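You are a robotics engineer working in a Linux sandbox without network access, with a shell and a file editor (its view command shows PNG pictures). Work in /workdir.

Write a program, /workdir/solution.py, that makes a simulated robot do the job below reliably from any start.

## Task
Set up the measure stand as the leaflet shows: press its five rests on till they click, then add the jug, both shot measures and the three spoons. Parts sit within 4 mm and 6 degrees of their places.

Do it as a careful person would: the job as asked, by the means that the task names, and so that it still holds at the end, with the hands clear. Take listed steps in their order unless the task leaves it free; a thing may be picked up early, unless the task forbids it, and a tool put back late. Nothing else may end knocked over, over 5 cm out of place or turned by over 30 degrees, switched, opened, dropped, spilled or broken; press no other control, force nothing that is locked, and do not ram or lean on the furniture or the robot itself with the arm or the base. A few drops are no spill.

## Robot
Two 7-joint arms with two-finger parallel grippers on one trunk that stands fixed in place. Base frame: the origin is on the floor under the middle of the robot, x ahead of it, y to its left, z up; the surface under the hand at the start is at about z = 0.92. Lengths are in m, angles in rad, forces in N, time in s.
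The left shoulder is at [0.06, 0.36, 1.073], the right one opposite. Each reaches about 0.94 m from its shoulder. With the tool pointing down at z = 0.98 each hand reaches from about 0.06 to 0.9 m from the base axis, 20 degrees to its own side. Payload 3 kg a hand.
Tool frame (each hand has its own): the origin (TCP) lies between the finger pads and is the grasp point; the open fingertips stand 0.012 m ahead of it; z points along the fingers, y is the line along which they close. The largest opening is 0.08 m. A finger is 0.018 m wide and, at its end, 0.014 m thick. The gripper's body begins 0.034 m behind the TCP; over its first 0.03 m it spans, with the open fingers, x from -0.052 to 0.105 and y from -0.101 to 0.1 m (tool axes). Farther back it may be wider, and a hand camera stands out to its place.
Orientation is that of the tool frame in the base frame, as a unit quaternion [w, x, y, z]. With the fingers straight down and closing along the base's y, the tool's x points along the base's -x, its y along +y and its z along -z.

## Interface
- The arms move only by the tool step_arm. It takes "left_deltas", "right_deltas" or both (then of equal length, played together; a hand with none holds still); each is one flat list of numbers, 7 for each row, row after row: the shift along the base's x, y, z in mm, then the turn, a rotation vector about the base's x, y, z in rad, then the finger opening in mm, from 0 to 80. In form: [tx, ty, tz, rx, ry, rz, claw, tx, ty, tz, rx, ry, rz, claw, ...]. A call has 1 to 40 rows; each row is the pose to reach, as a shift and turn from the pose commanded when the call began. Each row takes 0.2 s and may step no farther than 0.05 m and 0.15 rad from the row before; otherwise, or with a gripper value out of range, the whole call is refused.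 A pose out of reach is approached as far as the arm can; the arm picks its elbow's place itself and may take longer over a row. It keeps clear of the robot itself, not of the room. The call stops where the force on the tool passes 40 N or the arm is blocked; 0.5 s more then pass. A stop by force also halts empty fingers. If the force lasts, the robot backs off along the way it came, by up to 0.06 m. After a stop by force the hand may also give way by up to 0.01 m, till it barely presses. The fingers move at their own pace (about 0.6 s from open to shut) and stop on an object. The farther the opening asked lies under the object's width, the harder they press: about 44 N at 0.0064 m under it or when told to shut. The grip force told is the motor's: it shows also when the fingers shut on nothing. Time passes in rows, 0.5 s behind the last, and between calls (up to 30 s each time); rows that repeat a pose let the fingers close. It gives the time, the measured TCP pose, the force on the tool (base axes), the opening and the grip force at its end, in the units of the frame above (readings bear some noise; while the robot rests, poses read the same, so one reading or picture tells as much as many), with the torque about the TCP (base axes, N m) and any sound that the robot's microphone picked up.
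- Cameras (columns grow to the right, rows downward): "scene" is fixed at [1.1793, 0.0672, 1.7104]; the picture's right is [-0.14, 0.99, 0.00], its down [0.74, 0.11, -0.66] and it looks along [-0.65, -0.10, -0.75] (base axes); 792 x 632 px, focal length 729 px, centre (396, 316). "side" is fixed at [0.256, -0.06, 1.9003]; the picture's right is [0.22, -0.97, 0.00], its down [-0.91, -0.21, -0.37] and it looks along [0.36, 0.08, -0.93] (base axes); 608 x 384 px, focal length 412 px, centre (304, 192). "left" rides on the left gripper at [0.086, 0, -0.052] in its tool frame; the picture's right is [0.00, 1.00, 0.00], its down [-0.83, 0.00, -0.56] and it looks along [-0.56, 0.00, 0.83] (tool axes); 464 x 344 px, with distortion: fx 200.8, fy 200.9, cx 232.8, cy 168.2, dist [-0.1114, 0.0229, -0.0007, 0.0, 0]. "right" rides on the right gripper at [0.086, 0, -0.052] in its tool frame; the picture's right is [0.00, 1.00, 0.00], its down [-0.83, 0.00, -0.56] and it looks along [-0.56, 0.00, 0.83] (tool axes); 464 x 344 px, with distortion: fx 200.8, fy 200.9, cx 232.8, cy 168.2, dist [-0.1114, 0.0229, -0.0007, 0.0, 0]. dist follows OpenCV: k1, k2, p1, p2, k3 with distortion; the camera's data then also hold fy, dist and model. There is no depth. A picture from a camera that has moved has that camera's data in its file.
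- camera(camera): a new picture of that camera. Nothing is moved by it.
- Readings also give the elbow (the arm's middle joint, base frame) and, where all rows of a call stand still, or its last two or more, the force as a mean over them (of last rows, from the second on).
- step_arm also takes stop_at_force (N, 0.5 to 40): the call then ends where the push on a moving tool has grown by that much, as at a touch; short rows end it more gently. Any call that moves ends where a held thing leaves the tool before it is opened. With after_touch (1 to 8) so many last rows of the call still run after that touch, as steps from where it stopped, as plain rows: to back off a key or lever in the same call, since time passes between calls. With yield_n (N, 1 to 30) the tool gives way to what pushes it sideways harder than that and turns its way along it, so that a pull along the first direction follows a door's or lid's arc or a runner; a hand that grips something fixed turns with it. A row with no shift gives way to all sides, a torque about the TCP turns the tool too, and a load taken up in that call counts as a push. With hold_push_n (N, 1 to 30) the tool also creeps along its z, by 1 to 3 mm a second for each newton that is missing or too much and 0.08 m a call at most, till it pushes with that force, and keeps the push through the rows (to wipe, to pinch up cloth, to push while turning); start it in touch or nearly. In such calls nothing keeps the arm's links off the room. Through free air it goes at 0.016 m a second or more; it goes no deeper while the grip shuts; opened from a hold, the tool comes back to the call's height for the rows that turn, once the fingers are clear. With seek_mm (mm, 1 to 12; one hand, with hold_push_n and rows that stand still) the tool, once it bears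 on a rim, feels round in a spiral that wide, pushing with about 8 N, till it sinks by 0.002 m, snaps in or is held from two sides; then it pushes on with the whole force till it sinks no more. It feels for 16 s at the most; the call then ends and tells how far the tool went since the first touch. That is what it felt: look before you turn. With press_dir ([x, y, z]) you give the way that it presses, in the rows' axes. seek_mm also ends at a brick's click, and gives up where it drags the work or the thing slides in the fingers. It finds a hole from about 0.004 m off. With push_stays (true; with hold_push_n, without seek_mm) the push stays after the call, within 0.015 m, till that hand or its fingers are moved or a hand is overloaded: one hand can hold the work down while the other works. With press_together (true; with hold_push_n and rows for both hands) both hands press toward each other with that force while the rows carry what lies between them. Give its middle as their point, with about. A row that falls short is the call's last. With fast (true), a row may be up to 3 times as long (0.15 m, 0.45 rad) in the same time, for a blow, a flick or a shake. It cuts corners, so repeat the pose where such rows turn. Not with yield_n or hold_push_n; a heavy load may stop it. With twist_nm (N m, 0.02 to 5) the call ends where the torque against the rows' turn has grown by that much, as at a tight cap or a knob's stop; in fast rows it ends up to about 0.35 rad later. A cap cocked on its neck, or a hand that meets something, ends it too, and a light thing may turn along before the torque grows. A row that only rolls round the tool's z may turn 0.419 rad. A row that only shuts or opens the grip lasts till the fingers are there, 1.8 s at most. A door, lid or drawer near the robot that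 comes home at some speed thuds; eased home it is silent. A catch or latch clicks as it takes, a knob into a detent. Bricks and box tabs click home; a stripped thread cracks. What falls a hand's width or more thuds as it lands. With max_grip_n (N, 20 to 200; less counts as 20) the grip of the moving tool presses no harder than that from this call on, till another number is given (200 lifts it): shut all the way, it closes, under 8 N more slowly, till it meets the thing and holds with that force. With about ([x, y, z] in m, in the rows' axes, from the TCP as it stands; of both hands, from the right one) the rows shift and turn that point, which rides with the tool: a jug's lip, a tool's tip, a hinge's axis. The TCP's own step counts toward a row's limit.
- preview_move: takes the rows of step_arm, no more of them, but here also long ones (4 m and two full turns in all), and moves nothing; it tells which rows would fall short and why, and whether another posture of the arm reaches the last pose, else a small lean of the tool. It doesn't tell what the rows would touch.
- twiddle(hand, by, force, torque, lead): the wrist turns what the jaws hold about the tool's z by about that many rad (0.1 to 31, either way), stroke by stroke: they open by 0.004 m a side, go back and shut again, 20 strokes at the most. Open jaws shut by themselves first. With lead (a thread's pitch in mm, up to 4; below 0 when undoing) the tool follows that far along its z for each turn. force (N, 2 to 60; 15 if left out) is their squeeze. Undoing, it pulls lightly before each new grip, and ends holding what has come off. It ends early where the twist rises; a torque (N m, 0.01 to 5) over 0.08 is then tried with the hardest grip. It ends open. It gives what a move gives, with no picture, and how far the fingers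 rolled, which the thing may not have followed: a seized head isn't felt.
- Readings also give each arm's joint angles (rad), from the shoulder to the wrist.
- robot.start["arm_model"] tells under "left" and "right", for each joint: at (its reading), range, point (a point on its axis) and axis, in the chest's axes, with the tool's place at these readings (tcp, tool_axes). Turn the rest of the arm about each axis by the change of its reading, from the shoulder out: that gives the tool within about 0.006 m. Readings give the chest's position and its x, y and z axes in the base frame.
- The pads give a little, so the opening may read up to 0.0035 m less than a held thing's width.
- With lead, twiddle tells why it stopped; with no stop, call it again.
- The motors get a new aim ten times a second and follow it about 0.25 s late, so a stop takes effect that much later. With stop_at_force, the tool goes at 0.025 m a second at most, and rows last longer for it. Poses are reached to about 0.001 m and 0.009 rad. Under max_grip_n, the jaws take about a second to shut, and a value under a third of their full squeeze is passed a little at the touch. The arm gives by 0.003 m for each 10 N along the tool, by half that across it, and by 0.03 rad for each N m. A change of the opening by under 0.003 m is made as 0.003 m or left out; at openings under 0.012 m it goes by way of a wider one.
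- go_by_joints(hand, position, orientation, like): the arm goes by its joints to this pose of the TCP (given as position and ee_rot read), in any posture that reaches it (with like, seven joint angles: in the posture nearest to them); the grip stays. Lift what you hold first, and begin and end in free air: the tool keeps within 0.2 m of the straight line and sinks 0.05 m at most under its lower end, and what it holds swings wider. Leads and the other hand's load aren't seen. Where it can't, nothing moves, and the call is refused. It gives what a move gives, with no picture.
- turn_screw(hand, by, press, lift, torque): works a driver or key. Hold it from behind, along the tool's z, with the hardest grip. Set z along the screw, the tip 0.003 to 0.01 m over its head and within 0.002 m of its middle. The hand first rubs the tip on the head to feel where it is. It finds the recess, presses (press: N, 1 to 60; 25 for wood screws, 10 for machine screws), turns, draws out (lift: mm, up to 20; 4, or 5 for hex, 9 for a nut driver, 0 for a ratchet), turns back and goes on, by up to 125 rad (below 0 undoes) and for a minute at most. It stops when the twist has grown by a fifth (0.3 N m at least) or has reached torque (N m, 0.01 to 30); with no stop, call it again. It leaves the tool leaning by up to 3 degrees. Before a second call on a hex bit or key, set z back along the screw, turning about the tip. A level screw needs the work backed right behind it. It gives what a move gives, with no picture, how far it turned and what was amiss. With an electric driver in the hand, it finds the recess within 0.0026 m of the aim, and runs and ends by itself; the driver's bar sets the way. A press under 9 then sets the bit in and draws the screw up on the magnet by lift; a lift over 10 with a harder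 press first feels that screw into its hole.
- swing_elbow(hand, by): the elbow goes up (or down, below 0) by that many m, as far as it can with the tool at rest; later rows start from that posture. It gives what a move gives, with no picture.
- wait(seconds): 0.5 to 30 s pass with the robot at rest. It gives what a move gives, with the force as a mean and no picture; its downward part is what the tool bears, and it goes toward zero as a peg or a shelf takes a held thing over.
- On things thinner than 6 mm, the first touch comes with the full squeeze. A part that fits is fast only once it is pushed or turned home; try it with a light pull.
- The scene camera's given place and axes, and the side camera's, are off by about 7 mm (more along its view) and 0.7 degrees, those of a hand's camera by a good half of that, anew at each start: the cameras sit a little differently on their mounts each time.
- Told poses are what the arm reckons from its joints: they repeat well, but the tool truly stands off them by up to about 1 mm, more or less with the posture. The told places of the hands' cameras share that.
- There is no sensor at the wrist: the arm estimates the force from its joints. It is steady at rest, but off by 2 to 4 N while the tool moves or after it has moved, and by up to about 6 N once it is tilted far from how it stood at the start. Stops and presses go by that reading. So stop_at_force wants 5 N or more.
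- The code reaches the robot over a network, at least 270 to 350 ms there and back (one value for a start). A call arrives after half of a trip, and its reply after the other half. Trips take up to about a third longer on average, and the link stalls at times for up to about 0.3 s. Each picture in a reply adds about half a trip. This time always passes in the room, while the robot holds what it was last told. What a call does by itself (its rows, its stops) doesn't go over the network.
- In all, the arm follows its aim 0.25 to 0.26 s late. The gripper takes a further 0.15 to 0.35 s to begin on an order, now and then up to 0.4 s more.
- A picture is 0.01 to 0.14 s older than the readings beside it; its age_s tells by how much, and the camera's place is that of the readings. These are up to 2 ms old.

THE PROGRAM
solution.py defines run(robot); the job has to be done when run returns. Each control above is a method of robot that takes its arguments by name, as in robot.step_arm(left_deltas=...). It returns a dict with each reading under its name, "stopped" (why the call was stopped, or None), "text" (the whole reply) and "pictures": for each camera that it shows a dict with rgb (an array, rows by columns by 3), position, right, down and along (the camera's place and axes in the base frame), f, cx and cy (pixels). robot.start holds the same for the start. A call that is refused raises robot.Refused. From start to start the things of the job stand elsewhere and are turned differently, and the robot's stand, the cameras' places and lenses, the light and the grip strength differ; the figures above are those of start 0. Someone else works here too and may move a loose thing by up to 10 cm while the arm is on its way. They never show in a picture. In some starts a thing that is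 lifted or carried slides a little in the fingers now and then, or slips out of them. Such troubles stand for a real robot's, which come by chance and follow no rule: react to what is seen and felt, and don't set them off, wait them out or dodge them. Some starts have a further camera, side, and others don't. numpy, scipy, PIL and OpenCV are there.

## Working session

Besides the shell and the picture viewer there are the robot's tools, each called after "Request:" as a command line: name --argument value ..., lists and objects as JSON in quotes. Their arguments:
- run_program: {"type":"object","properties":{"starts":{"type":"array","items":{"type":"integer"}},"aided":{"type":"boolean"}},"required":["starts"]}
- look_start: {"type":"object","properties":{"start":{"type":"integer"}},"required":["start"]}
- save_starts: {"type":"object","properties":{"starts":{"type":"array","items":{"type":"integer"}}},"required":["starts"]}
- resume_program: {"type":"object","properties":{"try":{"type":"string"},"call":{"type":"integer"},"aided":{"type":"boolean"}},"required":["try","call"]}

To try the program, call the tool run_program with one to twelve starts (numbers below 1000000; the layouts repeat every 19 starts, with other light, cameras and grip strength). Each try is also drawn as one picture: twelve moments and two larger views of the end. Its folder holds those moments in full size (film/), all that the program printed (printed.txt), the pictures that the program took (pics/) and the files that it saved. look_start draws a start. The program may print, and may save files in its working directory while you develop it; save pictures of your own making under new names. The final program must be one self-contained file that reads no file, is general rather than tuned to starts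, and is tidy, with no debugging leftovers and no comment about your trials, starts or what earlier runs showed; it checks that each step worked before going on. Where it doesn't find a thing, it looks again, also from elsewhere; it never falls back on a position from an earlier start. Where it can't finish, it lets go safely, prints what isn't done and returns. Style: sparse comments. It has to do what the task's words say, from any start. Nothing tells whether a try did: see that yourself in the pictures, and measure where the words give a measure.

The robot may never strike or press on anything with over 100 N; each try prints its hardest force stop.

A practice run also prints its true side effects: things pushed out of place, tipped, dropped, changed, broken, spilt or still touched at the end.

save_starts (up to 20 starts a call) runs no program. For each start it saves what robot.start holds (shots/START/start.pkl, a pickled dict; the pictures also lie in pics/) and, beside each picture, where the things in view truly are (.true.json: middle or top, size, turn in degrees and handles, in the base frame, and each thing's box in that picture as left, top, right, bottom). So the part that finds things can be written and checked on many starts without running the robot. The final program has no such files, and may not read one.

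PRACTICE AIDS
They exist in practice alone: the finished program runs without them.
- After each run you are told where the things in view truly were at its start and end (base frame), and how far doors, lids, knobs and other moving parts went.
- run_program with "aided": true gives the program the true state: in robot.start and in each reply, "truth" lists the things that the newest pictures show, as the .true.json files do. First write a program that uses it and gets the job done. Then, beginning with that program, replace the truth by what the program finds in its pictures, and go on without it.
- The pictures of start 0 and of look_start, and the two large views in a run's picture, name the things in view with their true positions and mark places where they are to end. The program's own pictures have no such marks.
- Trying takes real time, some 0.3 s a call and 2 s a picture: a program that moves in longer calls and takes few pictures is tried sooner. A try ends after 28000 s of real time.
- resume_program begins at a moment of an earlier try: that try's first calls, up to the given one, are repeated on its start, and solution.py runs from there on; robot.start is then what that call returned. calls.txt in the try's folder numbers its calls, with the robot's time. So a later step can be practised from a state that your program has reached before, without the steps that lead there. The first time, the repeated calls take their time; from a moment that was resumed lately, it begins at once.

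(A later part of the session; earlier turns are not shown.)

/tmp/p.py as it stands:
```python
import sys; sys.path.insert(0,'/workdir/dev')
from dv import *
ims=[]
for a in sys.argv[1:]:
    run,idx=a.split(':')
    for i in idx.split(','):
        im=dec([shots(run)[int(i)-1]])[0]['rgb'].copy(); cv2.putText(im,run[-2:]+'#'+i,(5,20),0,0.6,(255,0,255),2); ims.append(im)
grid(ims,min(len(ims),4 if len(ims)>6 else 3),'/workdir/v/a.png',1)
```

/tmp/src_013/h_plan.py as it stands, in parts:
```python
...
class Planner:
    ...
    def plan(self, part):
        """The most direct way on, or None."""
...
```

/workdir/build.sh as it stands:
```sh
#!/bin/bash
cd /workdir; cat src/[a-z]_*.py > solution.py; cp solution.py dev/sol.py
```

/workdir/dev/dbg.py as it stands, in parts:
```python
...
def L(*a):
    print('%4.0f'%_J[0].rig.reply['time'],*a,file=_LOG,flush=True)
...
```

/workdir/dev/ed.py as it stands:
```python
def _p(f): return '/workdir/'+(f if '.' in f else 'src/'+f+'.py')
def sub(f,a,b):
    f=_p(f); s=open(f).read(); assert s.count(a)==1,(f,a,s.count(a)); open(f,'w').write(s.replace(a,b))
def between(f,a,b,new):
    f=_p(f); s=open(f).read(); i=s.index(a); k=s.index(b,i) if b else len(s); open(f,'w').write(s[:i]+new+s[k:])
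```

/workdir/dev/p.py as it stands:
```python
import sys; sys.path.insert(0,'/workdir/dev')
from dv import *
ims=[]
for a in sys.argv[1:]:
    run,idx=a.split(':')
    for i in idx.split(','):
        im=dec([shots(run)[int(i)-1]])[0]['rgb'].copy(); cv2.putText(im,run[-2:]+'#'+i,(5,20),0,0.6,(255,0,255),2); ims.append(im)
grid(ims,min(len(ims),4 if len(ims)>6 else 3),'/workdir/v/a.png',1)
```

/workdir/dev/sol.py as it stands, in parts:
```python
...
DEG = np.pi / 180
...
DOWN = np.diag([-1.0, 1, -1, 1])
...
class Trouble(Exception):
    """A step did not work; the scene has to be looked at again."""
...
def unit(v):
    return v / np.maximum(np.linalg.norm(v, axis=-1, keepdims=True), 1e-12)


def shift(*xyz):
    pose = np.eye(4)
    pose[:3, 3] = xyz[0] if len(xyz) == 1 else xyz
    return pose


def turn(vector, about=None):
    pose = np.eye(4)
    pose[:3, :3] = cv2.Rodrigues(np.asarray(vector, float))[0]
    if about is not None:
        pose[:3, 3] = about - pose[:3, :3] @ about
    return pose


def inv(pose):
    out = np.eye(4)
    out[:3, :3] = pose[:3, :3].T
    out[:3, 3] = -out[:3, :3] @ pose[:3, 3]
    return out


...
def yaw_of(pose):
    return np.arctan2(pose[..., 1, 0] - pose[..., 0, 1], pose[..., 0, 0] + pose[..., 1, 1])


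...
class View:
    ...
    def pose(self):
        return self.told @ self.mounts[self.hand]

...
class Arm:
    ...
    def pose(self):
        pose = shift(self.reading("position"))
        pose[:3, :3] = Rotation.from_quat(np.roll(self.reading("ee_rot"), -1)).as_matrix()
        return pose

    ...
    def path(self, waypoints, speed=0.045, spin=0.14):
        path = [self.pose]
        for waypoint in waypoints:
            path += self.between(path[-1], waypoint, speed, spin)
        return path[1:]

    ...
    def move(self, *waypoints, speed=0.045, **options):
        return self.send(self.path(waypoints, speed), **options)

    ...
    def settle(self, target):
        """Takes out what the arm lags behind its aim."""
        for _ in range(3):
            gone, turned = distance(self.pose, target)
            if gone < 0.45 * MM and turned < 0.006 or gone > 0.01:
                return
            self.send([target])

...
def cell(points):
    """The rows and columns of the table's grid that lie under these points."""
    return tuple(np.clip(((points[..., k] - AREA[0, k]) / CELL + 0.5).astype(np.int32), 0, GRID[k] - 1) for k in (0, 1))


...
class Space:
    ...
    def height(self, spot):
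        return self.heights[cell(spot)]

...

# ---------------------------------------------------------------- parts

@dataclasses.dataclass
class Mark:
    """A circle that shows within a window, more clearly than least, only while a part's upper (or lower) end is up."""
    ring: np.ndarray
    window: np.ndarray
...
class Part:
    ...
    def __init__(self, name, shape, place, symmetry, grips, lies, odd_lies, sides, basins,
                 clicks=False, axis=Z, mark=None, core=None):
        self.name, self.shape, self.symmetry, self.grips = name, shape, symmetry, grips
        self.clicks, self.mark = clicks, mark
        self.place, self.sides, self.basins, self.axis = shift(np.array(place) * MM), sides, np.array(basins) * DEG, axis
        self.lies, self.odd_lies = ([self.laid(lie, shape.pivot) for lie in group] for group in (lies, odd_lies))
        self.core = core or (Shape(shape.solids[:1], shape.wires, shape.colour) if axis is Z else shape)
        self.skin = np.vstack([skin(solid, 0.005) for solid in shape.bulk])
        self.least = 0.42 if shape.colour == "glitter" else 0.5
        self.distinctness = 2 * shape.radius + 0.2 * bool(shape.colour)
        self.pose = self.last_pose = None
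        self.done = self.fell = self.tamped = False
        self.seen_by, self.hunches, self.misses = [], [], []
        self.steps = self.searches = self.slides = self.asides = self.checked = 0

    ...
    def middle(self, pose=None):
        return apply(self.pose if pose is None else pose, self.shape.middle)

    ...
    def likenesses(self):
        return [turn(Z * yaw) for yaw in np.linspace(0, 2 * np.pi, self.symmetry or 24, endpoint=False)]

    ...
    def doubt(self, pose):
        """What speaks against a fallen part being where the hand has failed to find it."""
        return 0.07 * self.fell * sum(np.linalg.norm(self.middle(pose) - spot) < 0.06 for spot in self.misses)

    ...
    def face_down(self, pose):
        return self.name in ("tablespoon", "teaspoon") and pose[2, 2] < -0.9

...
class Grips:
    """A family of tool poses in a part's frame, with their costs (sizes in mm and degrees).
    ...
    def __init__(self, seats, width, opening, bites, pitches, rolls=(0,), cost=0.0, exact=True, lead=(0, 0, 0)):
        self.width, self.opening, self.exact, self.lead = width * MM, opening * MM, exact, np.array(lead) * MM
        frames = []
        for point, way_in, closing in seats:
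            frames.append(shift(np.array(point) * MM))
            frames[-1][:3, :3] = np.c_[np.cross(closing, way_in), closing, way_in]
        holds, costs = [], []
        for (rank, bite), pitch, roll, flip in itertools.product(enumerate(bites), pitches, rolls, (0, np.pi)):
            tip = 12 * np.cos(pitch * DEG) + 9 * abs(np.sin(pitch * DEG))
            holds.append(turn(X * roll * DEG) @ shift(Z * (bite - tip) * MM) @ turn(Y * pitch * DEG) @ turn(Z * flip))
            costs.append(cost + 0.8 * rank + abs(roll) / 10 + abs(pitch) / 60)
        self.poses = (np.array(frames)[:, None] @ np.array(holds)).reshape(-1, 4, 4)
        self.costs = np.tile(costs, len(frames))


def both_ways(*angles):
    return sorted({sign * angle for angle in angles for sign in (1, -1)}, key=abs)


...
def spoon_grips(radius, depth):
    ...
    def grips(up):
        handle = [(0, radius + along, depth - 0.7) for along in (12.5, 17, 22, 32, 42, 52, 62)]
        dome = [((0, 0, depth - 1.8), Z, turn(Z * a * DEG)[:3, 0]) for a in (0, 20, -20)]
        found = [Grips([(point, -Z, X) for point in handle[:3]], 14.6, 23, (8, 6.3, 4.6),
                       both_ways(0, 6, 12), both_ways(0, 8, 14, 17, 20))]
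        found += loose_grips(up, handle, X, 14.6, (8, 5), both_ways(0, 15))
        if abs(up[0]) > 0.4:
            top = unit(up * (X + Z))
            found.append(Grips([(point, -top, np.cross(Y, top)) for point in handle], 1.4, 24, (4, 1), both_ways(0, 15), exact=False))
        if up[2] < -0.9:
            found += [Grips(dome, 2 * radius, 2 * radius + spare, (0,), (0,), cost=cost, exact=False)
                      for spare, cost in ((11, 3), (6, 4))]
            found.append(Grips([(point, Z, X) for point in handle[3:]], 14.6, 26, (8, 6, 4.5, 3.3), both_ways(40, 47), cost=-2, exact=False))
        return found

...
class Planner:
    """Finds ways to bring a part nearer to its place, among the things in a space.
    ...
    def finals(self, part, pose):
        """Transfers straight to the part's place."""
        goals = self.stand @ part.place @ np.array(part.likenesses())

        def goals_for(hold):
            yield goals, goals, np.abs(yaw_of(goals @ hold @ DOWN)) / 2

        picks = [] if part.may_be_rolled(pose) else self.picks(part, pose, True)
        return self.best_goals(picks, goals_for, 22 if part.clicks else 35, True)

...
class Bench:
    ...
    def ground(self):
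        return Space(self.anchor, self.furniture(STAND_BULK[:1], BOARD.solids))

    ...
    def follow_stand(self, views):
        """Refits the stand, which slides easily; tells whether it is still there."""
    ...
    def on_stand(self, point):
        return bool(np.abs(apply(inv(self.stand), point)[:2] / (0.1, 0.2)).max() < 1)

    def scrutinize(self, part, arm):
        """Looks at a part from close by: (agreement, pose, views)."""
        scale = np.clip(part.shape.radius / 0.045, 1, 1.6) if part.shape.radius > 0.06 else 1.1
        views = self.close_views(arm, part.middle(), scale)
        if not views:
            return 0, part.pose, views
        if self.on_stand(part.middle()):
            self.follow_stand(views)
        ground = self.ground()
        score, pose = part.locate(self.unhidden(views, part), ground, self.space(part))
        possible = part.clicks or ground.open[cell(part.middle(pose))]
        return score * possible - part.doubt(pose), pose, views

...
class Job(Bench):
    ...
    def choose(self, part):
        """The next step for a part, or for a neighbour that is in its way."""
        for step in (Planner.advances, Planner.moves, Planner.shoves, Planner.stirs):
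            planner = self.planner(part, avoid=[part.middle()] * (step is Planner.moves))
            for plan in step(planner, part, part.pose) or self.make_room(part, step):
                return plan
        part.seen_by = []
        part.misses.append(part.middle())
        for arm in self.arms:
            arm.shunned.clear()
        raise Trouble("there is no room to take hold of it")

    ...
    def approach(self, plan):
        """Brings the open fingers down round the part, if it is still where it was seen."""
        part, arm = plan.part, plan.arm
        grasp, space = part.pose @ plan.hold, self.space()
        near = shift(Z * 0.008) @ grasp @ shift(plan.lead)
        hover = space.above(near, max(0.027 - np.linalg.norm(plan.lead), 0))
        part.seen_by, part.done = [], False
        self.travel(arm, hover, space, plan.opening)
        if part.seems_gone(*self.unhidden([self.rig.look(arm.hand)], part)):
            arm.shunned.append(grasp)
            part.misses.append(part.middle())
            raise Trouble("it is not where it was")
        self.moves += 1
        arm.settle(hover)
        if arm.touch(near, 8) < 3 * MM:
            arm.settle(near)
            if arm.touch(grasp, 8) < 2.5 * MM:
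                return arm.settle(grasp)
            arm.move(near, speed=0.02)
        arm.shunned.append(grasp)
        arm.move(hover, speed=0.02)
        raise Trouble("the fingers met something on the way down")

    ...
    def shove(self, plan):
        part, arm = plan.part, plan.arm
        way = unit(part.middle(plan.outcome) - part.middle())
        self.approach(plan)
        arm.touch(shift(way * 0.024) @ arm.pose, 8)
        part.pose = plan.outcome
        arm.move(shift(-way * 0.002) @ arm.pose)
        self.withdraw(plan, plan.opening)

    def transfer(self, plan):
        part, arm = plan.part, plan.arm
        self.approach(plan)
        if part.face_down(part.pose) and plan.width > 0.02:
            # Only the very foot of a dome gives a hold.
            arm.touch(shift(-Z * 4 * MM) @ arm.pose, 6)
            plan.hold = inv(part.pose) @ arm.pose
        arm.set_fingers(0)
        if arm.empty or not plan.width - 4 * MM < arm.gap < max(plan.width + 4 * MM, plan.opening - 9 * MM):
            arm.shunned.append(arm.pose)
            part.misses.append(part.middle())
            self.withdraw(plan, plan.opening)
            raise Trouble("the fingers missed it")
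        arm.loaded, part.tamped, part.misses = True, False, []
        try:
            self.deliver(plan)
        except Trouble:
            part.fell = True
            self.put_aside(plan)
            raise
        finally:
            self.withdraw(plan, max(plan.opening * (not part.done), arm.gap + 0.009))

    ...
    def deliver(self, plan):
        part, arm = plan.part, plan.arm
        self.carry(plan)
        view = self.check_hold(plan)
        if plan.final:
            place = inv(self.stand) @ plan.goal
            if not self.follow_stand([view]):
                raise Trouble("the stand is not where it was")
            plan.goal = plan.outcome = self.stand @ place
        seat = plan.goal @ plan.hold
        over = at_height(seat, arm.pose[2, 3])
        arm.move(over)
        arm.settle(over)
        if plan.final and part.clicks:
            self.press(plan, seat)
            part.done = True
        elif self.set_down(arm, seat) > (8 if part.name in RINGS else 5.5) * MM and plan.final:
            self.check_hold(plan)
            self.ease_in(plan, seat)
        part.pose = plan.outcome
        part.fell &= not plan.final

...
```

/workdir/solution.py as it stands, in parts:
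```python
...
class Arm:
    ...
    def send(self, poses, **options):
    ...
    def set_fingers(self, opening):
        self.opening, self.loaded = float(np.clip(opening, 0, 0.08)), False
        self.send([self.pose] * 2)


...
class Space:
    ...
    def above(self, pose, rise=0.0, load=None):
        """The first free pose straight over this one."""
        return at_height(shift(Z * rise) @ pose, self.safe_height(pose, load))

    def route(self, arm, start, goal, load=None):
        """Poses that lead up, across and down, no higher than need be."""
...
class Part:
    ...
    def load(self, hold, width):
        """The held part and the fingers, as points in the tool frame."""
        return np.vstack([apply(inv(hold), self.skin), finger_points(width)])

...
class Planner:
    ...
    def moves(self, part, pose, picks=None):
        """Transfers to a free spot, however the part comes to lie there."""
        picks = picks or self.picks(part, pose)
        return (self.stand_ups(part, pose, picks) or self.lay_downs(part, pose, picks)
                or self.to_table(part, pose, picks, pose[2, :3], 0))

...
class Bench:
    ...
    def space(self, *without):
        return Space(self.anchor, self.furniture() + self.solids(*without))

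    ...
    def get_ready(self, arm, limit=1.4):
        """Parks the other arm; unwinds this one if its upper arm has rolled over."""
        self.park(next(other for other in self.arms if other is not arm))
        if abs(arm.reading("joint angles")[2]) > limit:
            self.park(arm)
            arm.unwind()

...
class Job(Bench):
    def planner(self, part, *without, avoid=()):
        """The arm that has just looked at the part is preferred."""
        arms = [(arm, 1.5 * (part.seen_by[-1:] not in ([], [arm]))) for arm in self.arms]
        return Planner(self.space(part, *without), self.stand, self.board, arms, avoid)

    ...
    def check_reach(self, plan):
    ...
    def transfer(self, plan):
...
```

```bash
cd /workdir && cat src/b_shapes.py; cat dev/dbg.py dev/drop.py dev/lab2.py dev/exp.sh; cat dev/t_perch.py | head -50; cat dev/t_tum.py | head -70
```

```text
# ---------------------------------------------------------------- shapes (sizes in mm)

class Shape:
    """Convex solids, whose joint outline shows, and wires: edges seen from the side they face.

    An edge's sign is 1 where the shape's colour lies inside it, -1 where outside, 0 if unknown.
    """

    def __init__(self, solids, wires=(), colour=None, glass=()):
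        self.solids, self.wires, self.colour = solids, wires, colour
        self.bulk = [*solids, *glass]
        self.corners = np.vstack(self.bulk)
        self.middle = (self.corners.min(0) + self.corners.max(0)) / 2
        self.pivot = wires[0][0][1:].mean(0) if wires else self.middle
        self.radius = np.linalg.norm(self.corners - self.middle, axis=1).max()

    def edges(self, relative, spacing):
        """Points, tangents and signs along the edges that a camera sees."""
        def flatten(points):
            seen = apply(relative, points)
            return seen[:, :2] / np.maximum(seen[:, 2:], 0.005)

        def walk(path):
            length = np.r_[0, np.cumsum(np.linalg.norm(np.diff(np.clip(flatten(path), -3, 3), axis=0), axis=1))]
            at = np.arange(min(spacing, length[-1]) / 2, length[-1], spacing)
            i = np.clip(np.searchsorted(length, at) - 1, 0, len(path) - 2)
            share = (at - length[i]) / np.maximum(length[i + 1] - length[i], 1e-9)
            return path[i] + share[:, None] * (path[i + 1] - path[i]), path[i + 1] - path[i]

        hulls, found = [], []
        for solid in self.solids:
            flat = flatten(solid)
            ring = cv2.convexHull(flat.astype(np.float32), returnPoints=False)[:, 0]
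            ring = np.r_[ring, ring[0]]
            outward = unit(np.diff(flat[ring], axis=0))[:, ::-1] * [1, -1]
            hulls.append((outward, (outward * flat[ring[:-1]]).sum(1)))
            found.append(walk(solid[ring]))
        owner = np.concatenate([np.full(len(p), i) for i, (p, _) in enumerate(found)])
        points, tangents = (np.vstack(a) for a in zip(*found))
        if len(hulls) > 1:
            normals = unit(flatten(points + 1e-3 * tangents) - flatten(points))[:, ::-1] * [1, -1]
            beside = flatten(points) + normals * 0.8 / FOCAL
            free = np.ones(len(points), bool)
            for i, (outward, limit) in enumerate(hulls):
                free &= (owner == i) | ((beside @ outward.T - limit).max(1) > 0)
            points, tangents = points[free], tangents[free]
        signs = np.ones(len(points))
        eye = inv(relative)[:3, 3]
        for wire, facing, sign in self.wires:
            if unit(eye - wire.mean(0)) @ facing > 0.15:
                more = walk(wire)
                points, tangents = np.vstack([points, more[0]]), np.vstack([tangents, more[1]])
                signs = np.r_[signs, np.full(len(more[0]), sign)]
        return points, tangents, signs


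def loop(points, facing=Z, sign=0):
    return np.vstack([points[::-1], points[-1:]]), facing, sign


def finger_solids(gap):
    """The fingers in the tool frame."""
    half = gap / MM / 2
    finger = [np.vstack([box((-9, 9), (half, half + 14), (12,)), box((-9, 9), (half, half + 15), (-6,))]),
              np.vstack([box((-9, 9), (half + 7, half + 15), (-4,)), box((-10.5, 10.5), (half + 8, half + 26.5), (-28,))]),
              box((-10.5, 10.5), (half, half + 26.5), (-24, -40))]
    return finger + [solid * [1, -1, 1] for solid in finger]


def fork_shape():
    corners = ((3, 24.3), (8.3, 24.3), (10.3, 37.9), (8.3, 37.9), (3, 30.8))
    prong = np.array([(x, y, z) for x, z in corners for y in (-2.9, 2.9)]) * MM
    return Shape([lathe([(8.45, 0), (8.45, 24.3)], n=24), prong, prong * [-1, 1, 1]], colour="brass")


def handle_rest_shape():
    blocks = (((-41.8, 41.8), 27.3), ((-14, 14), 33.9), ((33.2, 41.8), 33.9), ((-41.8, -33.2), 33.9))
    return Shape([box(xs, (-7, 7), (0, top)) for xs, top in blocks], colour="black")


def cup_shape(radius, height):
    return Shape([lathe([(radius, 0), (radius, height)])], [loop(circle(radius - 3.1, height))], "black")


def measure_shape(height):
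    return Shape([lathe([(18.35, 0), (18.35, height)])], [loop(circle(17.9, height))])


def spoon_shape(radius, depth, length):
    bowl = lathe([(radius * np.sin(a), depth * (1 - np.cos(a))) for a in np.linspace(0.2, np.pi / 2, 6)], n=28)
    return Shape([bowl, box((-7.3, 7.3), (radius - 1, length), (depth - 1.4, depth))],
                 [loop(circle(radius - 1, depth))])


def bar_spoon_shape():
    """Its origin is the middle of the shaft."""
    def rod(radius, start, end, n):
        return lathe([(radius, start), (radius, end)], n=n)[:, [0, 2, 1]]

    bowl = np.vstack([circle(14 * np.sin(a), 1 - 8.5 * np.cos(a), 0, -116, 21 * np.sin(a), 28)
                      for a in np.linspace(0.2, np.pi / 2, 4)])
    return Shape([bowl, rod(1.8, -96, 136, 8), rod(12.8, 134.8, 136.8, 24)],
                 [loop(circle(13.3, 1, 0, -116, 20.3))], "glitter")


def jug_shape():
    """Its handle points along y; of the clear body only the rim shows."""
    def rim(radius):
        points = circle(radius, 108, n=72)
        spout = np.exp(-(np.arctan2(points[:, 0], -points[:, 1]) / (18 * DEG)) ** 2)
        points[:, :2] *= 1 + spout[:, None] * 12.3 / radius
        return points

    ball = lathe([(5.9 * np.sin(a), 5.9 * np.cos(a)) for a in np.linspace(0.15, 3, 7)], n=12)
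    path = np.array([(0, 54, 98.8), (0, 75, 99), (0, 90.4, 88), (0, 90, 65), (0, 87.2, 36), (0, 72, 27.7), (0, 47, 24)])
    handle = [np.vstack([ball + a * MM, ball + b * MM]) for a, b in zip(path, path[1:])]
    return Shape(handle, [loop(rim(51), Z, 1), loop(rim(48.6), Z, -1)], "dark", [np.vstack([circle(38, 0), rim(51)])])


STAND_TOP, PEG_TOP = 14, 21.7
RINGS = {"jug": (16, 105, 40), "double measure": (40, 25, 20), "single measure": (-8, -12, 20)}
PEGS = ((-52, 90), (-52, -60), (46, -75), (-18, -75), (37.3, -135), (-9.8, -135))


def stand_shape():
    wires = [loop(circle(3.05, PEG_TOP, x, y, n=16), Z, -1) for x, y in PEGS]
    for x, y, r in RINGS.values():
        wires += [loop(circle(r - 0.25, PEG_TOP, x, y, n=64), Z, 1), loop(circle(r + 3.15, PEG_TOP, x, y, n=64), Z, -1)]
    return Shape([box((-67.2, 67.2), (-164.6, 164.6), (0, STAND_TOP - 0.4))], wires, "dark")


def ring_solids(x, y, radius):
    inner, outer = (circle(r, PEG_TOP, x, y, n=20) for r in (radius, radius + 3.3))
    return list(np.stack([inner, outer, np.roll(inner, 1, 0), np.roll(outer, 1, 0)], 1))


STAND = stand_shape()
STAND_BULK = [box((-67.5, 67.5), (-165, 165), (0, STAND_TOP)), *(circle(3, PEG_TOP, *peg) for peg in PEGS),
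              *(solid for ring in RINGS.values() for solid in ring_solids(*ring))]
BOARD_TOP, BOARD_PEGS = 8, (135, 90, 35, -25, -73, -137)
BOARD = Shape([box((-25, 25), (-155, 155), (0, BOARD_TOP))], glass=[circle(3, 12, 0, y) for y in BOARD_PEGS])
BOARD_FACE = Shape([box((-25, 25), (-155, 155), (BOARD_TOP - 0.1, BOARD_TOP))], colour="beech")



import pickle as _pk, time as _time, functools as _ft, traceback as _tb
_CAP=2100; _SHOTS=[]; _J=[None]; _TAG=['']; _T0=_time.time()
_TN={'fork rest':'brass fork rest','handle rest':'notched handle rest','small cup':'small spoon cup','large cup':'large spoon cup','tablespoon':'measuring tablespoon','teaspoon':'measuring teaspoon','bar spoon':'bar spoon','single measure':'single shot measure','double measure':'double shot measure','jug':'measuring jug'}
_LOG=open('log.txt','w')
def L(*a):
    print('%4.0f'%_J[0].rig.reply['time'],*a,file=_LOG,flush=True)
_print=print
def print(*a,**k):
    _print(*a,**k)
    if not k: _print('!!!!',*a,file=_LOG,flush=True)
def ps(T): return 'None' if T is None else '(%.1f %.1f %.1f y%.1f t%.1f)'%(*(T[:3,3]*1000),yaw_of(T)/DEG,tilt_of(T)/DEG)
def rel(T): return None if T is None else inv(_J[0].stand)@T
_cam=[None]
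def _look(self,hand):
    arm=self.arms[hand]; r=self.robot.camera(camera=hand); picture=r['pictures'][hand]; _cam[0]=r.get('truth')
    v=View(picture,hand,arm.pose,arm.gap,self.mounts); v.idx=len(_SHOTS); J=_J[0]
    d=dict(picture); d['rgb']=cv2.imencode('.png',np.ascontiguousarray(d['rgb']))[1]
    _SHOTS.append(dict(d,hand=hand,tcp=v.tool[:3,3].copy(),R=v.tool[:3,:3].copy(),gap=v.gap,mounts={k:m.copy() for k,m in self.mounts.items()},tag=_TAG[0],truth=_cam[0],stand=J.stand,board=J.board,anchor=J.anchor,parts=[(p.pose,p.done) for p in J.parts]))
    return v
Rig.look=_look
def terr(part,pose=None):
    pose=part.pose if pose is None else pose
    if not _cam[0] or pose is None: return ''
    c=[t for t in _cam[0] if t['name']==_TN[part.name]]
    if not c: return 'notruth'
    t=min(c,key=lambda t:np.linalg.norm(part.middle(pose)-t['centre']))
    return 'err%s ty%s tt%s'%(np.round((part.middle(pose)-t['centre'])*1000).astype(int).tolist(),t['yaw'],t['tilt'])
def _wrap(cls,name,before=None,after=None,tag=False):
    f=getattr(cls,name)
    @_ft.wraps(f)
    def g(self,*a,**k):
        old=_TAG[0]
        if tag: _TAG[0]=name+(':'+(a[0].part.name if hasattr(a[0],'part') else a[0].name) if a and (hasattr(a[0],'part') or hasattr(a[0],'name')) else '')
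        c=before(self,*a,**k) if before else None
        try: r=f(self,*a,**k)
        finally: _TAG[0]=old
        if after: after(self,r,c,*a,**k)
        return r
    setattr(cls,name,g)
_ji=Job.__init__
def _jinit(self,robot): _ji(self,robot); _J[0]=self
Job.__init__=_jinit
def _call(self,r,c,name,**k):
    if r['time']>_CAP: raise RuntimeError('time cap')
    hand='left' if 'left_deltas' in k else 'right'; a=self.arms[hand]
    if r[hand+'_elbow'][2]<_EL[0]-0.01: _EL[0]=r[hand+'_elbow'][2]; L('  ELBOW',hand,r[hand+'_elbow'])
    if r.get('stopped') or r.get('heard') or 'hold_push_n' in k:
        L('    .',hand[0],{x:y for x,y in k.items() if 'deltas' not in x and x!='press_dir'},ps(rel(a.pose@DOWN)),'F',r[hand+'_force'],(r['stopped'] or '').split(': ',1)[-1][:70],r.get('heard') or '',[v for x,v in r.items() if 'went' in x] or '')
_wrap(Rig,'call',None,_call)
_wrap(Bench,'find_stand',None,lambda s,r,c,arm,**k:L('stand',arm.hand,ps(s.stand),'%.2f'%_SC[-1][1],np.round(offset(np.eye(4),s.rig.mounts[arm.hand])*1000,1)),True)
_wrap(Bench,'take_stock',None,None,True)
_wrap(Bench,'find_missing',lambda s,w:L('MISSING',w.name,[p.name for p in s.parts if p.pose is None]),None,True)
_wrap(Bench,'search',None,lambda s,r,c,*a:L('search #%d'%len(_SHOTS),'board',ps(rel(s.board)),' '.join(p.name[:2]+'?'*(p.pose is None) for p in s.parts if not p.done)))
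_SC=[]; _EL=[1.2]
_ag=agreement
def agreement(shape,pose,views):
    a=_ag(shape,pose,views); _SC.append((shape,a)); return a
def _best(shape): return max([a for s,a in _SC if s is shape] or [-1])
def _ast(s,p):
    if p.pose is None: return ''
    a=p.astray(p.pose,s.stand); return 'astray %.1f %.1f'%(a[0]*1000,a[1]/DEG) if a[0]<.03 else ''
def _exa(s,r,c,part,arm,**k):
    L('examine'+'?'*bool(k),part.name,arm.hand[0],'#%d'%len(_SHOTS),'%.2f'%_LAST[0][0],ps(rel(part.pose)),terr(part),_ast(s,part))
_wrap(Bench,'examine',lambda *a,**k:_SC.clear(),_exa,True)
_LAST=[None]
_wrap(Bench,'scrutinize',None,lambda s,r,c,*a:_LAST.__setitem__(0,r))
_wrap(Bench,'consider',lambda *a,**k:_SC.clear(),lambda s,r,c,p,pose,**k:L('examine?',p.name,'#%d'%len(_SHOTS),'%.2f'%_LAST[0][0],ps(rel(_LAST[0][1])),terr(p,_LAST[0][1]),'TAKEN' if p.pose is not None else 'h%d'%len(p.hunches)),True)
_wrap(Bench,'lose',lambda s,p:L('LOSE',p.name,'%.2f'%_best(p.shape)))
_wrap(Bench,'follow_stand',lambda s,v:(s.stand,_SC.__len__()),lambda s,r,c,v:L('  stand #%d'%len(_SHOTS),r,'%.2f'%_SC[-1][1],ps(inv(c[0])@s.stand)))
def _pl(s,plan):
    g=plan.part.pose@plan.hold
    if plan.goal is None: L('SHOVE',plan.part.name,plan.arm.hand[0],ps(rel(g@DOWN)),np.round((plan.outcome-plan.part.pose)[:2,3]*1000)); return
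    L('FINAL' if plan.final else 'MOVE',plan.part.name,plan.arm.hand[0],'c%.1f'%plan.cost,ps(rel(g@DOWN)),'->',ps(rel(plan.goal@plan.hold@DOWN)),'w%.0f/%.0f'%(plan.width*1000,plan.opening*1000),'r%.0f'%(distance(plan.goal,plan.outcome)[1]/DEG))
_wrap(Job,'transfer',_pl,None,True); _wrap(Job,'shove',_pl,None,True)
_wrap(Job,'approach',None,None,True); _wrap(Job,'check_hold',None,None,True)
_wrap(Job,'put_aside',lambda s,p:L('ASIDE' if p.arm.loaded else 'FELL',p.part.name,ps(rel(p.arm.pose@inv(p.hold)))))
_wrap(Arm,'unwind',lambda a:L('UNWIND',a.hand,a.reading('joint angles').round(1)),lambda a,r,c:L('  ->',a.reading('joint angles').round(1)))
_wrap(Part,'tumbled',lambda *a:_time.process_time(),lambda p,r,c,g,v,sp,rad:L('  tumbled',p.name,'#%d'%len(_SHOTS),rad,'%.2f'%r[0],ps(rel(r[1])),terr(p,r[1]),'%.0fs'%(_time.process_time()-c)))
_wrap(Bench,'recheck',None,lambda s,r,c,p,v,*a:p.done or L('  DOUBT',p.name,'%.2f'%_SC[-1][1],a))
_wrap(Part,'seems_gone',None,lambda p,r,c,v:L('  hover #%d'%len(_SHOTS),'GONE' if r else '','%.2f'%_SC[-1][1],terr(p)) if r or _SC[-1][1]<0.3 else None)
def _held(p,r,c,v):
    a=[x[1] for x in _SC[c:]]; e=terr(p)
    if r is not None or (e[:3]=='err' and max(map(abs,eval(e[3:e.index(']')+1])))>3): L('  held #%d'%len(_SHOTS),'gap %.1f'%(v.gap*1000),'%.2f/%.2f'%(a[0],max(a[1:])),e,'SLID t%.0f '%(tilt_of(r)/DEG)+terr(p,r) if r is not None else '')
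_wrap(Part,'slid',lambda p,v:len(_SC),_held)
_sd=Job.set_down
def _setd(arm,seat):
    r=_sd(arm,seat)
    if r>0.004: L('  down',np.round((arm.pose-seat)[:3,3]*1000,1))
    return r
Job.set_down=staticmethod(_setd)
_wrap(Job,'press',None,lambda s,r,c,pl,seat:L('  pressed',np.round((pl.arm.pose-seat)[:3,3]*1000,1),pl.arm.reading('force')[2]))
def _insp(s,r,c):
    L('inspect #%d'%len(_SHOTS),' | '.join('%s %s %.2f'%(p.name[:3],'ok' if p.done else 'NO',_best(p.shape)) for p in s.parts if not p.clicks))
_wrap(Job,'inspect',lambda *a,**k:_SC.clear(),_insp,True)
_cf=Arm.can_follow
def _canf(self,w):
    r=_cf(self,w)
    if not r:
        try: L('  PREVIEW',self.hand,ps(rel(w[-1]@DOWN)),len(self.path(w,0.2,0.6)),[l for l in self.rig.robot.preview_move(**self.rows(self.path(w,0.2,0.6)))['text'].split('\n') if not l.startswith(('left_','right_','chest','time'))])
        except Exception as e: L('  PREVIEW refused',e)
    return r
Arm.can_follow=_canf
_wrap(Part,'right_way_round',None,lambda p,r,c,f,*a:L('  SENSE',p.name,'#%d'%len(_SHOTS),'%.2f t%.0f -> %.2f t%.0f'%(f[0],tilt_of(f[1])/DEG,r[0],tilt_of(r[1])/DEG)))
_wrap(Job,'tamp',lambda s,p:L('TAMP',p.name),None,True)
_wrap(Job,'ease_in',lambda s,p,seat:L('  EASE'),lambda s,r,c,pl,seat:L('  eased',np.round((pl.arm.pose-seat)[:3,3]*1000,1)))
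_wrap(Job,'choose',lambda s,p:_time.process_time(),lambda s,r,c,p:_time.process_time()-c>15 and L('  choose %.0fs'%(_time.process_time()-c)))
_run=run
def run(robot):
    try: _run(robot)
    except Exception: print(_tb.format_exc()[-900:])
    finally:
        L('end real %.0f cpu %.0f pics %d'%(_time.time()-_T0,_time.process_time(),len(_SHOTS))); _pk.dump(_SHOTS,open('shots.pkl','wb'))

_DROPPED={}; _RNG=np.random.default_rng(int(_time.time()*1e6)%2**32); _PDROP=0.45; _CAP=2700
_carry=Job.carry
def _carry2(self,plan):
    part=plan.part
    if plan.final and part not in _DROPPED and part.name in _WHICH:
        _DROPPED[part]=1
        if _RNG.random()<_PDROP:
            arm=plan.arm; space,load=self.space(part),part.load(plan.hold,plan.width)
            way=arm.path(space.route(arm,arm.pose,space.above(plan.goal@plan.hold,0.012,load),load))
            arm.send(way[:max(int(_RNG.uniform(0.15,1.1)*len(way)),1)])
            L('DROP injected'); arm.set_fingers(min(arm.gap+0.007,0.08)); arm.set_fingers(0)
            if arm.empty: raise Trouble('it slipped out of the fingers')
            arm.loaded=True
    _carry(self,plan)
Job.carry=_carry2
_WHICH=set(_TN)-{'jug'}

_RNG=np.random.default_rng(int(_time.time()*1e6)%2**32); _CAP=2400; _FORCED=set()
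def _truth(part):
    c=[t for t in _cam[0] or [] if t['name']==_TN[part.name]]
    return c[0] if c else None
def _force(job,part,extra):
    for _ in range(7):
        try:
            if part.pose is None: job.find_missing(part); continue
            if not part.seen_by:
                job.examine(part,job.nearest_arm(part.middle())); t=_truth(part)
                if t and t['tilt']>150: return True
                continue
            pl=job.planner(part); pl.arms=[(a,p) for a,p in pl.arms if a in part.seen_by]
            picks=pl.holds(part,part.pose,extra)
            plans=pl.to_table(part,part.pose,picks,-Z,50*DEG) or pl.to_table(part,part.pose,picks,-Z,70*DEG)
            if not plans:
                plans=pl.moves(part,part.pose)
                if not plans: return False
            plan=plans[_RNG.integers(min(len(plans),4))]
            job.get_ready(plan.arm); job.check_reach(plan); job.transfer(plan); part.fell=True
        except Trouble as e: print(f"forcing {part.name}: {e}")
    return False
_adv=Job.advance
def _adv2(job,part):
    k=job.parts.index(part)
    if k in (5,6) and k not in _FORCED and part.pose is not None:
        _FORCED.add(k); r=(19.9,13.9)[k-5]; d=(21,14)[k-5]; L('=== SCENARIO',part.name)
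        if _force(job,part,[Grips([((0,r+a,d-.7),-Z,X) for a in (17,26,36)],14.6,23,(7,),both_ways(30,40,46),exact=False)]):
            L('=== FORCED')
            if part.pose is None: return
            job.lose(part); part.last_pose=shift(*_RNG.uniform(-.03,.03,2),0)@part.last_pose
        return
    return _adv(job,part)
Job.advance=_adv2
#!/bin/bash
cd /workdir; ./build.sh; cat dev/dbg.py $1 >> solution.py
from t_tum import *
for run,k,idx in eval(sys.argv[1]):
    V=views(run,idx); j=restore(V[0].s); part=j.parts[k]; part.fell=True
    t=[t for s in V for t in s.s['truth'] if t['name']==TN[part.name]][0]
    sc,pose=part.locate(j.unhidden(V,part),j.ground(),j.space(part)); part.pose=pose
    print(run,part.name,'%.2f'%sc,np.round((part.middle()-t['centre'])*1000),'tilt %.0f/%d'%(tilt_of(pose)/DEG,t['tilt']),'roll %.2f'%pose[2,0])
    for p in j.parts[:5]: p.pose,p.done=j.stand@p.place,True
    for _ in range(4):
        t0=time.time()
        try: pl=j.choose(part)
        except Trouble as e: print(e); break
        print('    ',desc(pl),ps(inv(j.stand)@pl.outcome),'%.0fs'%(time.time()-t0))
        if pl.final: break
        pl.part.pose=pl.outcome
import sys,time; sys.path.insert(0,'/workdir/dev'); sys.path.insert(0,'/workdir')
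from dv import *
from tn import TN
import pickle
class FakeRobot: start=pickle.load(open('/workdir/shots/0/start.pkl','rb'))
def restore(s):
    j=Job(FakeRobot); j.stand,j.anchor,j.board=s['stand'],s['anchor'],s['board']
    for p,(pose,done) in zip(j.parts,s['parts']): p.pose,p.done=pose,done
    return j
def desc(pl):
    if pl.goal is None: return 'SHOVE%s(%.1f)'%(pl.arm.hand[0],pl.cost)
    a=pl.part.pose@pl.hold; b=pl.goal@pl.hold
    return '%s %s%s(%.1f w%d l%d>%d r%d)'%(pl.part.name,'F' if pl.final else 'M',pl.arm.hand[0],pl.cost,pl.width*1000,tilt_of(a@DOWN)/DEG,tilt_of(b@DOWN)/DEG,distance(pl.goal,pl.outcome)[1]/DEG)
def case(a):
    run,k,idx=a; V=views(run,idx); j=restore(V[0].s); part=j.parts[k]; part.fell=True
    t=[t for s in V for t in s.s['truth'] if t['name']==TN[part.name]][0]
    guess=part.pose if part.pose is not None else j.stand@part.place
    part.pose=None
    guess=shift(np.array(t['centre'])+[0.015,-0.02,0]-part.middle(guess))@guess
    W=[v.without([],[(STAND,j.stand),*((o.shape,o.pose) for o in j.known())]) for v in V]
    t0=time.time(); sc,pose=part.tumbled(guess,W,j.space(),0.05); part.pose=pose; t1=time.time()
    sc2,pose=part.locate(j.unhidden(V,part),j.ground(),j.space(part)); part.pose=pose
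    try: pl=desc(j.choose(part))
    except Trouble as e: pl=e
    print(run,part.name,'%.2f %.2f'%(sc,sc2),np.round((part.middle()-t['centre'])*1000),'tilt %.0f/%d'%(tilt_of(pose)/DEG,t['tilt']),'%.0fs %.0fs'%(t1-t0,time.time()-t1),pl,flush=True)
    return [show(v,[(part.shape,pose)],size=(440,300),pad=25) for v in V[:3]]
if __name__=='__main__':
    from multiprocessing import Pool
    C=eval(sys.argv[1])
    grid(sum(Pool(2).map(case,C,1),[]),3,'/workdir/v/a.png',1)
```

```bash
cd /workdir && export OMP_NUM_THREADS=1 && cat > /tmp/e1.py <<'EOF'
import sys; sys.path.insert(0,'/workdir/dev')
from ed import *
sub('i_bench','''        possible = part.clicks or ground.open[cell(part.middle(pose))]
        return score * possible - part.doubt(pose), pose, views''','''        middle = part.middle(pose)
        possible = ground.height(middle) < 0.028 if part.clicks else ground.open[cell(middle)]
        dark_on_dark = part.fell and part.shape.colour == "black" and self.on_stand(middle)
        return (score + 0.12 * dark_on_dark) * possible - part.doubt(pose), pose, views''')
sub('g_parts','self.steps = self.searches = self.slides = self.asides = self.checked = 0','self.steps = self.searches = self.slides = self.asides = self.fumbles = self.checked = 0')
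sub('j_job','''        for step in (Planner.advances, Planner.moves, Planner.shoves, Planner.stirs):
''','''        transfers, pushes = [Planner.advances, Planner.moves], [Planner.shoves, Planner.stirs]
        for step in pushes + transfers if part.fell and part.fumbles % 4 == 3 else transfers + pushes:
''')
sub('j_job','''        self.moves += 1
        arm.settle(hover)''','''        self.moves, part.fumbles = self.moves + 1, part.fumbles + 1
        arm.settle(hover)''')
sub('j_job','''        part.pose = plan.outcome
        arm.move(shift(-way''','''        part.pose, part.fumbles = plan.outcome, 0
        arm.move(shift(-way''')
sub('j_job','arm.loaded, part.tamped, part.misses = True, False, []','arm.loaded, part.tamped, part.misses, part.fumbles = True, False, [], 0')
sub('j_job','''            place = inv(self.stand) @ plan.goal
            if not self.follow_stand([view]):
                raise Trouble("the stand is not where it was")
            plan.goal = plan.outcome = self.stand @ place
''','''            places = inv(self.stand) @ [plan.goal, plan.outcome]
            if not self.follow_stand([view]):
                raise Trouble("the stand is not where it was")
            plan.goal, plan.outcome = self.stand @ places
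''')
sub('h_plan','''        """Transfers straight to the part's place."""
        goals = self.stand @ part.place @ np.array(part.likenesses())

        def goals_for(hold):
            yield goals, goals, np.abs(yaw_of(goals @ hold @ DOWN)) / 2
''','''        """Transfers straight to the part's place; a spoon rights itself there if it is let go a little rolled."""
        places = self.stand @ part.place @ np.array(part.likenesses())

        def goals_for(hold):
            for roll in both_ways(0, 7 * DEG * (part.name in SPOONS)):
                goals = places @ turn(Y * roll, part.shape.pivot)
                yield goals, places, np.abs(yaw_of(goals @ hold @ DOWN)) / 2 + 5 * abs(roll)
''')
sub('g_parts','return self.name in ("tablespoon", "teaspoon") and pose[2, 2] < -0.9','return self.name in SPOONS and pose[2, 2] < -0.9')
sub('g_parts','''# ---------------------------------------------------------------- parts

''','''# ---------------------------------------------------------------- parts

SPOONS = ("tablespoon", "teaspoon")


''')
sub('g_parts','abs(roll) / 10 + abs(pitch) / 60','(roll / 12) ** 2 + abs(pitch) / 60')
sub('g_parts','both_ways(0, 8, 14, 17, 20))]','both_ways(0, 5, 8, 11, 14, 17))]')
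sub('g_parts','''        if abs(up[0]) > 0.4:
            top = unit(up * (X + Z))
            found.append(Grips([(point, -top, np.cross(Y, top)) for point in handle], 1.4, 24, (4, 1), both_ways(0, 15), exact=False))
''','''        if abs(up[0]) > 0.25:
            top = unit(up * (X + Z))
            faces = [(point, -top, np.cross(Y, top)) for point in handle]
            found += [Grips(faces, 1.4, opening, (4, 1, -2), both_ways(0, 15), both_ways(0, 15, 22, 30), cost, False)
                      for opening, cost in ((24, 0), (17, 1))]
''')
EOF
python3 /tmp/e1.py && ./build.sh && python3 dev/t_perch.py "[('021_start92',5,[176,177,178]),('021_start97',5,[104,105,106]),('021_start91',5,[141,142,143])]"; cat dev/dv.py | head -40
```

```text
021_start92 tablespoon 0.64 [-2.  2.  0.] tilt 71/71 roll -0.94
     tablespoon Ml(14.8 w1 l29>25 r70) [-312.8   24.3    0.4] yaw 11.4 tilt 12.4 2s
     tablespoon Fr(5.5 w14 l13>24 r7) [  37.3 -135.    23.3] yaw 0.0 tilt 0.0 1s
021_start97 tablespoon 0.58 [-6. -1. -1.] tilt 52/26 roll -0.78
     tablespoon Mr(7.6 w1 l15>23 r43) [-263.7  217.1    0.5] yaw 85.5 tilt 12.5 2s
     tablespoon Fr(5.6 w14 l13>23 r6) [  37.3 -135.    23.3] yaw 0.0 tilt 0.0 1s
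021_start91 tablespoon 0.46 [ -1. -12.  -5.] tilt 67/137 roll 0.91
there is no room to take hold of it
import sys; sys.path.insert(0,'/workdir/dev')
from sol import *
from vw import load, grid
def mkviews(S,mounts=None):
    mounts=mounts or {'left':np.eye(4),'right':np.eye(4)}
    V=[]
    for s in S:
        T=np.eye(4); T[:3,:3]=s['R']; T[:3,3]=s['tcp']
        V.append(View(s,s['hand'],T,s.get('gap',0.08),mounts))
    return V
def show(view,items,sc=3,crop=True,pad=12,gam=1.0,size=None,base=None):
    im=(np.clip((view.rgb if base is None else np.dstack([base]*3))*0.85,0,1)**gam*255).astype('uint8').copy()
    im[~view.clear]=(im[~view.clear]*0.7+np.array([0,0,70])).astype('uint8')
    C=[Contour(s,p,view) for s,p in items]
    uv=np.vstack([c.uv for c in C]) if C else np.zeros((0,2))
    x0,y0,x1,y1=0,0,*SIZE
    if crop and len(uv):
        x0,y0=np.maximum(uv.min(0).astype(int)-pad,0); x1,y1=np.minimum(uv.max(0).astype(int)+pad,SIZE)
    if size: sc=min(size[0]/(x1-x0),size[1]/(y1-y0))
    im=cv2.resize(im[y0:y1,x0:x1],None,fx=sc,fy=sc,interpolation=cv2.INTER_CUBIC)
    for p in uv: cv2.circle(im,tuple(np.round(((p-[x0,y0]+0.5)*sc-0.5)*8).astype(int)),8,(255,0,255),-1,cv2.LINE_AA,3)
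    return im
def fitshape(make,p0,obs,free=None,iters=6,calib=False,reaches=(3,3,2,2,1.5,1.5),pw=0.02,colour=None):
    """obs: list of [pose,views,slack]; shape params by finite differences on nearest contour"""
    from scipy.spatial import cKDTree
    p=dict(p0); keys=free or list(p); priors=[o[0] for o in obs]
    for reach in reaches:
        sh=make(**p); alt=[make(**{**p,k:p[k]+0.2}) for k in keys]
        n=len(keys); N=n+6*len(obs)+12; A=np.zeros((N,N)); b=np.zeros(N)
        A[:n,:n]+=np.eye(n)*pw; b[:n]-=pw*np.array([p[k]-p0[k] for k in keys])
        mounts=obs[0][1][0].mounts
        for j,h in enumerate(HANDS):
            a=n+6*len(obs)+6*j; st=spread(.5,5)**-2.0*(1 if calib else 1e9)
            A[a:a+6,a:a+6]+=np.diag(st); b[a:a+6]-=st*offset(np.eye(4),mounts[h])*calib
        res=[]
        for i,(pose,views,slack) in enumerate(obs):
            a=n+6*i; A[a:a+6,a:a+6]+=np.diag(slack**-2.0); b[a:a+6]-=slack**-2.0*offset(priors[i],pose)
            for v in views:
                c=Contour(sh,pose,v,2.0)
                if len(c.uv)<4: continue
```

```bash
cd /workdir && export OMP_NUM_THREADS=1 && python3 dev/p.py 021_start91:141,142,143 && grep -n "tablespoon" runs/021_start91/log.txt | cut -c1-170 | tail -40
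```

```text
351:2344   SENSE tablespoon #400 0.43 t64 -> 0.43 t64
352:2344 examine? tablespoon #400 0.43 (34.2 34.7 27.4 y-18.5 t64.2) err[22, 169, -4] ty-175.0 tt137 h1
354:2367   tumbled tablespoon #403 0 0.20 (-20.0 -4.6 31.6 y21.9 t152.5) err[-25, 123, 0] ty-175.0 tt137 1s
355:2367   SENSE tablespoon #403 0.21 t179 -> 0.21 t179
356:2367 examine? tablespoon #403 0.33 (-13.2 -7.2 35.4 y115.2 t179.2) err[-13, 110, -6] ty-175.0 tt137 h1
358:2391   tumbled tablespoon #406 0 0.42 (45.8 96.9 15.1 y-21.2 t46.7) err[32, 231, -18] ty-175.0 tt137 1s
359:2391   SENSE tablespoon #406 0.42 t47 -> 0.42 t47
360:2391 examine? tablespoon #406 0.42 (45.8 96.9 15.1 y-21.2 t46.7) err[32, 231, -18] ty-175.0 tt137 h1
362:2404   tumbled tablespoon #409 0.05 0.55 (106.8 -26.3 70.9 y169.2 t114.0) err[105, 83, 65] ty-175.0 tt137 9s
363:2434   tumbled tablespoon #412 0 0.44 (111.7 -1.7 63.3 y78.0 t115.9) err[73, 70, 51] ty-175.0 tt137 1s
364:2434   SENSE tablespoon #412 0.44 t116 -> 0.44 t116
365:2434 examine? tablespoon #412 0.00 (111.7 -1.7 63.3 y78.0 t115.9) err[73, 70, 51] ty-175.0 tt137 h1
367:2445   tumbled tablespoon #415 0 0.39 (75.2 -177.7 33.0 y-8.6 t109.7) err[49, -41, -9] ty-175.0 tt137 1s
368:2445   SENSE tablespoon #415 0.55 t75 -> 0.55 t75
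369:2445 examine tablespoon r #415 0.55 (62.2 -172.8 16.0 y-18.4 t75.4) err[45, -37, -22] ty-175.0 tt137 
370:!!!! The tablespoon: there is no room to take hold of it
372:2461   tumbled tablespoon #418 0 0.43 (78.7 -180.6 26.7 y0.0 t98.5) err[52, -43, -12] ty-175.0 tt137 1s
373:2461   SENSE tablespoon #418 0.55 t75 -> 0.55 t75
374:2461 LOSE tablespoon 0.55
375:2461 examine tablespoon r #418 0.48 None  
376:2461 MISSING tablespoon ['tablespoon']
378:2492   tumbled tablespoon #425 0 0.32 (-6.4 -120.6 46.7 y35.8 t152.1) err[-62, -34, -6] ty-175.0 tt137 1s
379:2492   SENSE tablespoon #425 0.43 t67 -> 0.43 t67
380:2492 examine? tablespoon #425 0.36 (-5.1 -125.7 27.5 y-80.3 t66.6) err[-1, -11, -5] ty-175.0 tt137 h0
384:2521   tumbled tablespoon #428 0 0.49 (43.8 18.2 14.8 y-44.7 t33.7) err[40, 145, -24] ty-175.0 tt137 1s
385:2521   SENSE tablespoon #428 0.49 t34 -> 0.49 t34
386:2521 examine? tablespoon #428 0.49 (43.8 18.2 14.8 y-44.7 t33.7) err[40, 145, -24] ty-175.0 tt137 h0
388:2544   tumbled tablespoon #431 0 0.25 (-11.7 -8.6 29.0 y-60.8 t173.7) err[-8, 99, -13] ty-175.0 tt137 1s
389:2544   SENSE tablespoon #431 0.25 t174 -> 0.25 t174
390:2544 examine? tablespoon #431 0.25 (-11.7 -8.6 29.0 y-60.8 t173.7) err[-8, 99, -13] ty-175.0 tt137 h0
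391:2556   tumbled tablespoon #434 0 0.55 (-11.1 -189.5 20.0 y160.8 t97.6) err[-49, -120, -24] ty-175.0 tt137 1s
392:2556   SENSE tablespoon #434 0.55 t98 -> 0.55 t98
393:2556 examine? tablespoon #434 0.00 (-11.1 -189.5 20.0 y160.8 t97.6) err[-49, -120, -24] ty-175.0 tt137 h0
395:2578   tumbled tablespoon #437 0 0.42 (35.4 95.1 31.1 y73.7 t53.5) err[-7, 210, 33] ty-175.0 tt137 1s
396:2578   SENSE tablespoon #437 0.42 t54 -> 0.42 t54
397:2578 examine? tablespoon #437 0.42 (35.4 95.1 31.1 y73.7 t53.5) err[-7, 210, 33] ty-175.0 tt137 h0
399:2601   tumbled tablespoon #440 0.05 0.56 (104.0 -176.0 53.2 y1.3 t57.3) err[84, -39, 30] ty-175.0 tt137 9s
400:2620   tumbled tablespoon #443 0 0.48 (99.7 -175.1 58.5 y-0.1 t68.7) err[81, -38, 33] ty-175.0 tt137 1s
401:2620   SENSE tablespoon #443 0.48 t69 -> 0.48 t69
402:2620 examine? tablespoon #443 0.00 (99.7 -175.1 58.5 y-0.1 t68.7) err[81, -38, 33] ty-175.0 tt137 h0
```

View /workdir/v/a.png

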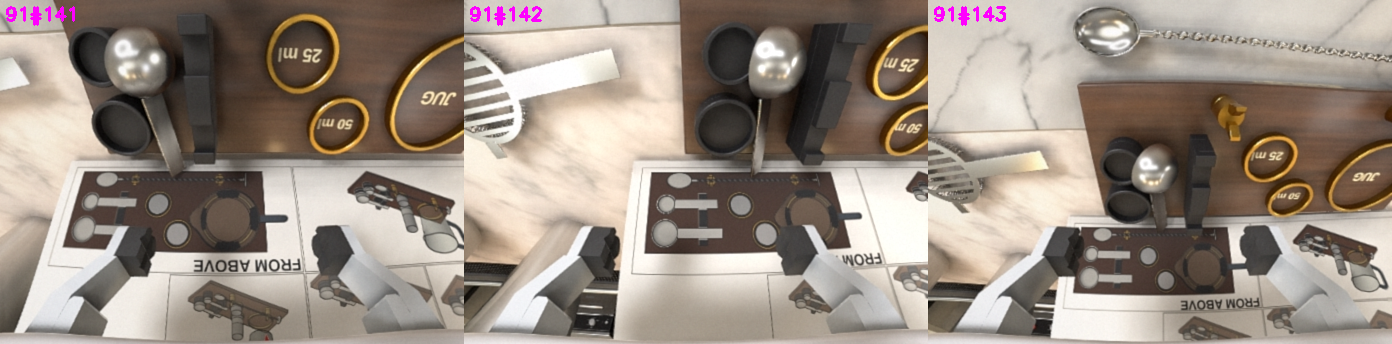

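```bash
cd /workdir && export OMP_NUM_THREADS=1 && cat > dev/lab3.py <<'EOF'

_RNG=np.random.default_rng(int(_time.time()*1e6)%2**32); _CAP=2300; _CYC={5:3,6:1}; _DR={5:1,6:1}
_adv=Job.advance
def _adv2(job,part):
    k=job.parts.index(part)
    _adv(job,part)
    if part.done and _CYC.get(k,0)>0:
        _CYC[k]-=1; part.steps=0; part.slides=0; L('=== CYCLE',part.name)
        pl=job.planner(part); pl.arms=[(a,p) for a,p in pl.arms if a in part.seen_by]
        plans=pl.moves(part,part.pose)
        if plans:
            plan=plans[_RNG.integers(len(plans))]
            job.get_ready(plan.arm); job.check_reach(plan); job.transfer(plan)
Job.advance=_adv2
_carry=Job.carry
def _carry2(self,plan):
    part=plan.part; k=self.parts.index(part)
    if plan.final and _DR.get(k,0)>0 and _CYC[k]==0:
        _DR[k]-=1
        if _RNG.random()<0.6:
            arm=plan.arm; space,load=self.space(part),part.load(plan.hold,plan.width)
            way=arm.path(space.route(arm,arm.pose,space.above(plan.goal@plan.hold,0.012,load),load))
            arm.send(way[:max(int(_RNG.uniform(0.7,1.05)*len(way)),1)])
            L('DROP injected'); arm.set_fingers(min(arm.gap+0.007,0.08)); arm.set_fingers(0)
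            if arm.empty: raise Trouble('it slipped out of the fingers')
            arm.loaded=True
    _carry(self,plan)
Job.carry=_carry2
EOF
dev/exp.sh dev/lab3.py && python3 -c "import ast;ast.parse(open('solution.py').read())"
```

```text
(no output)
```

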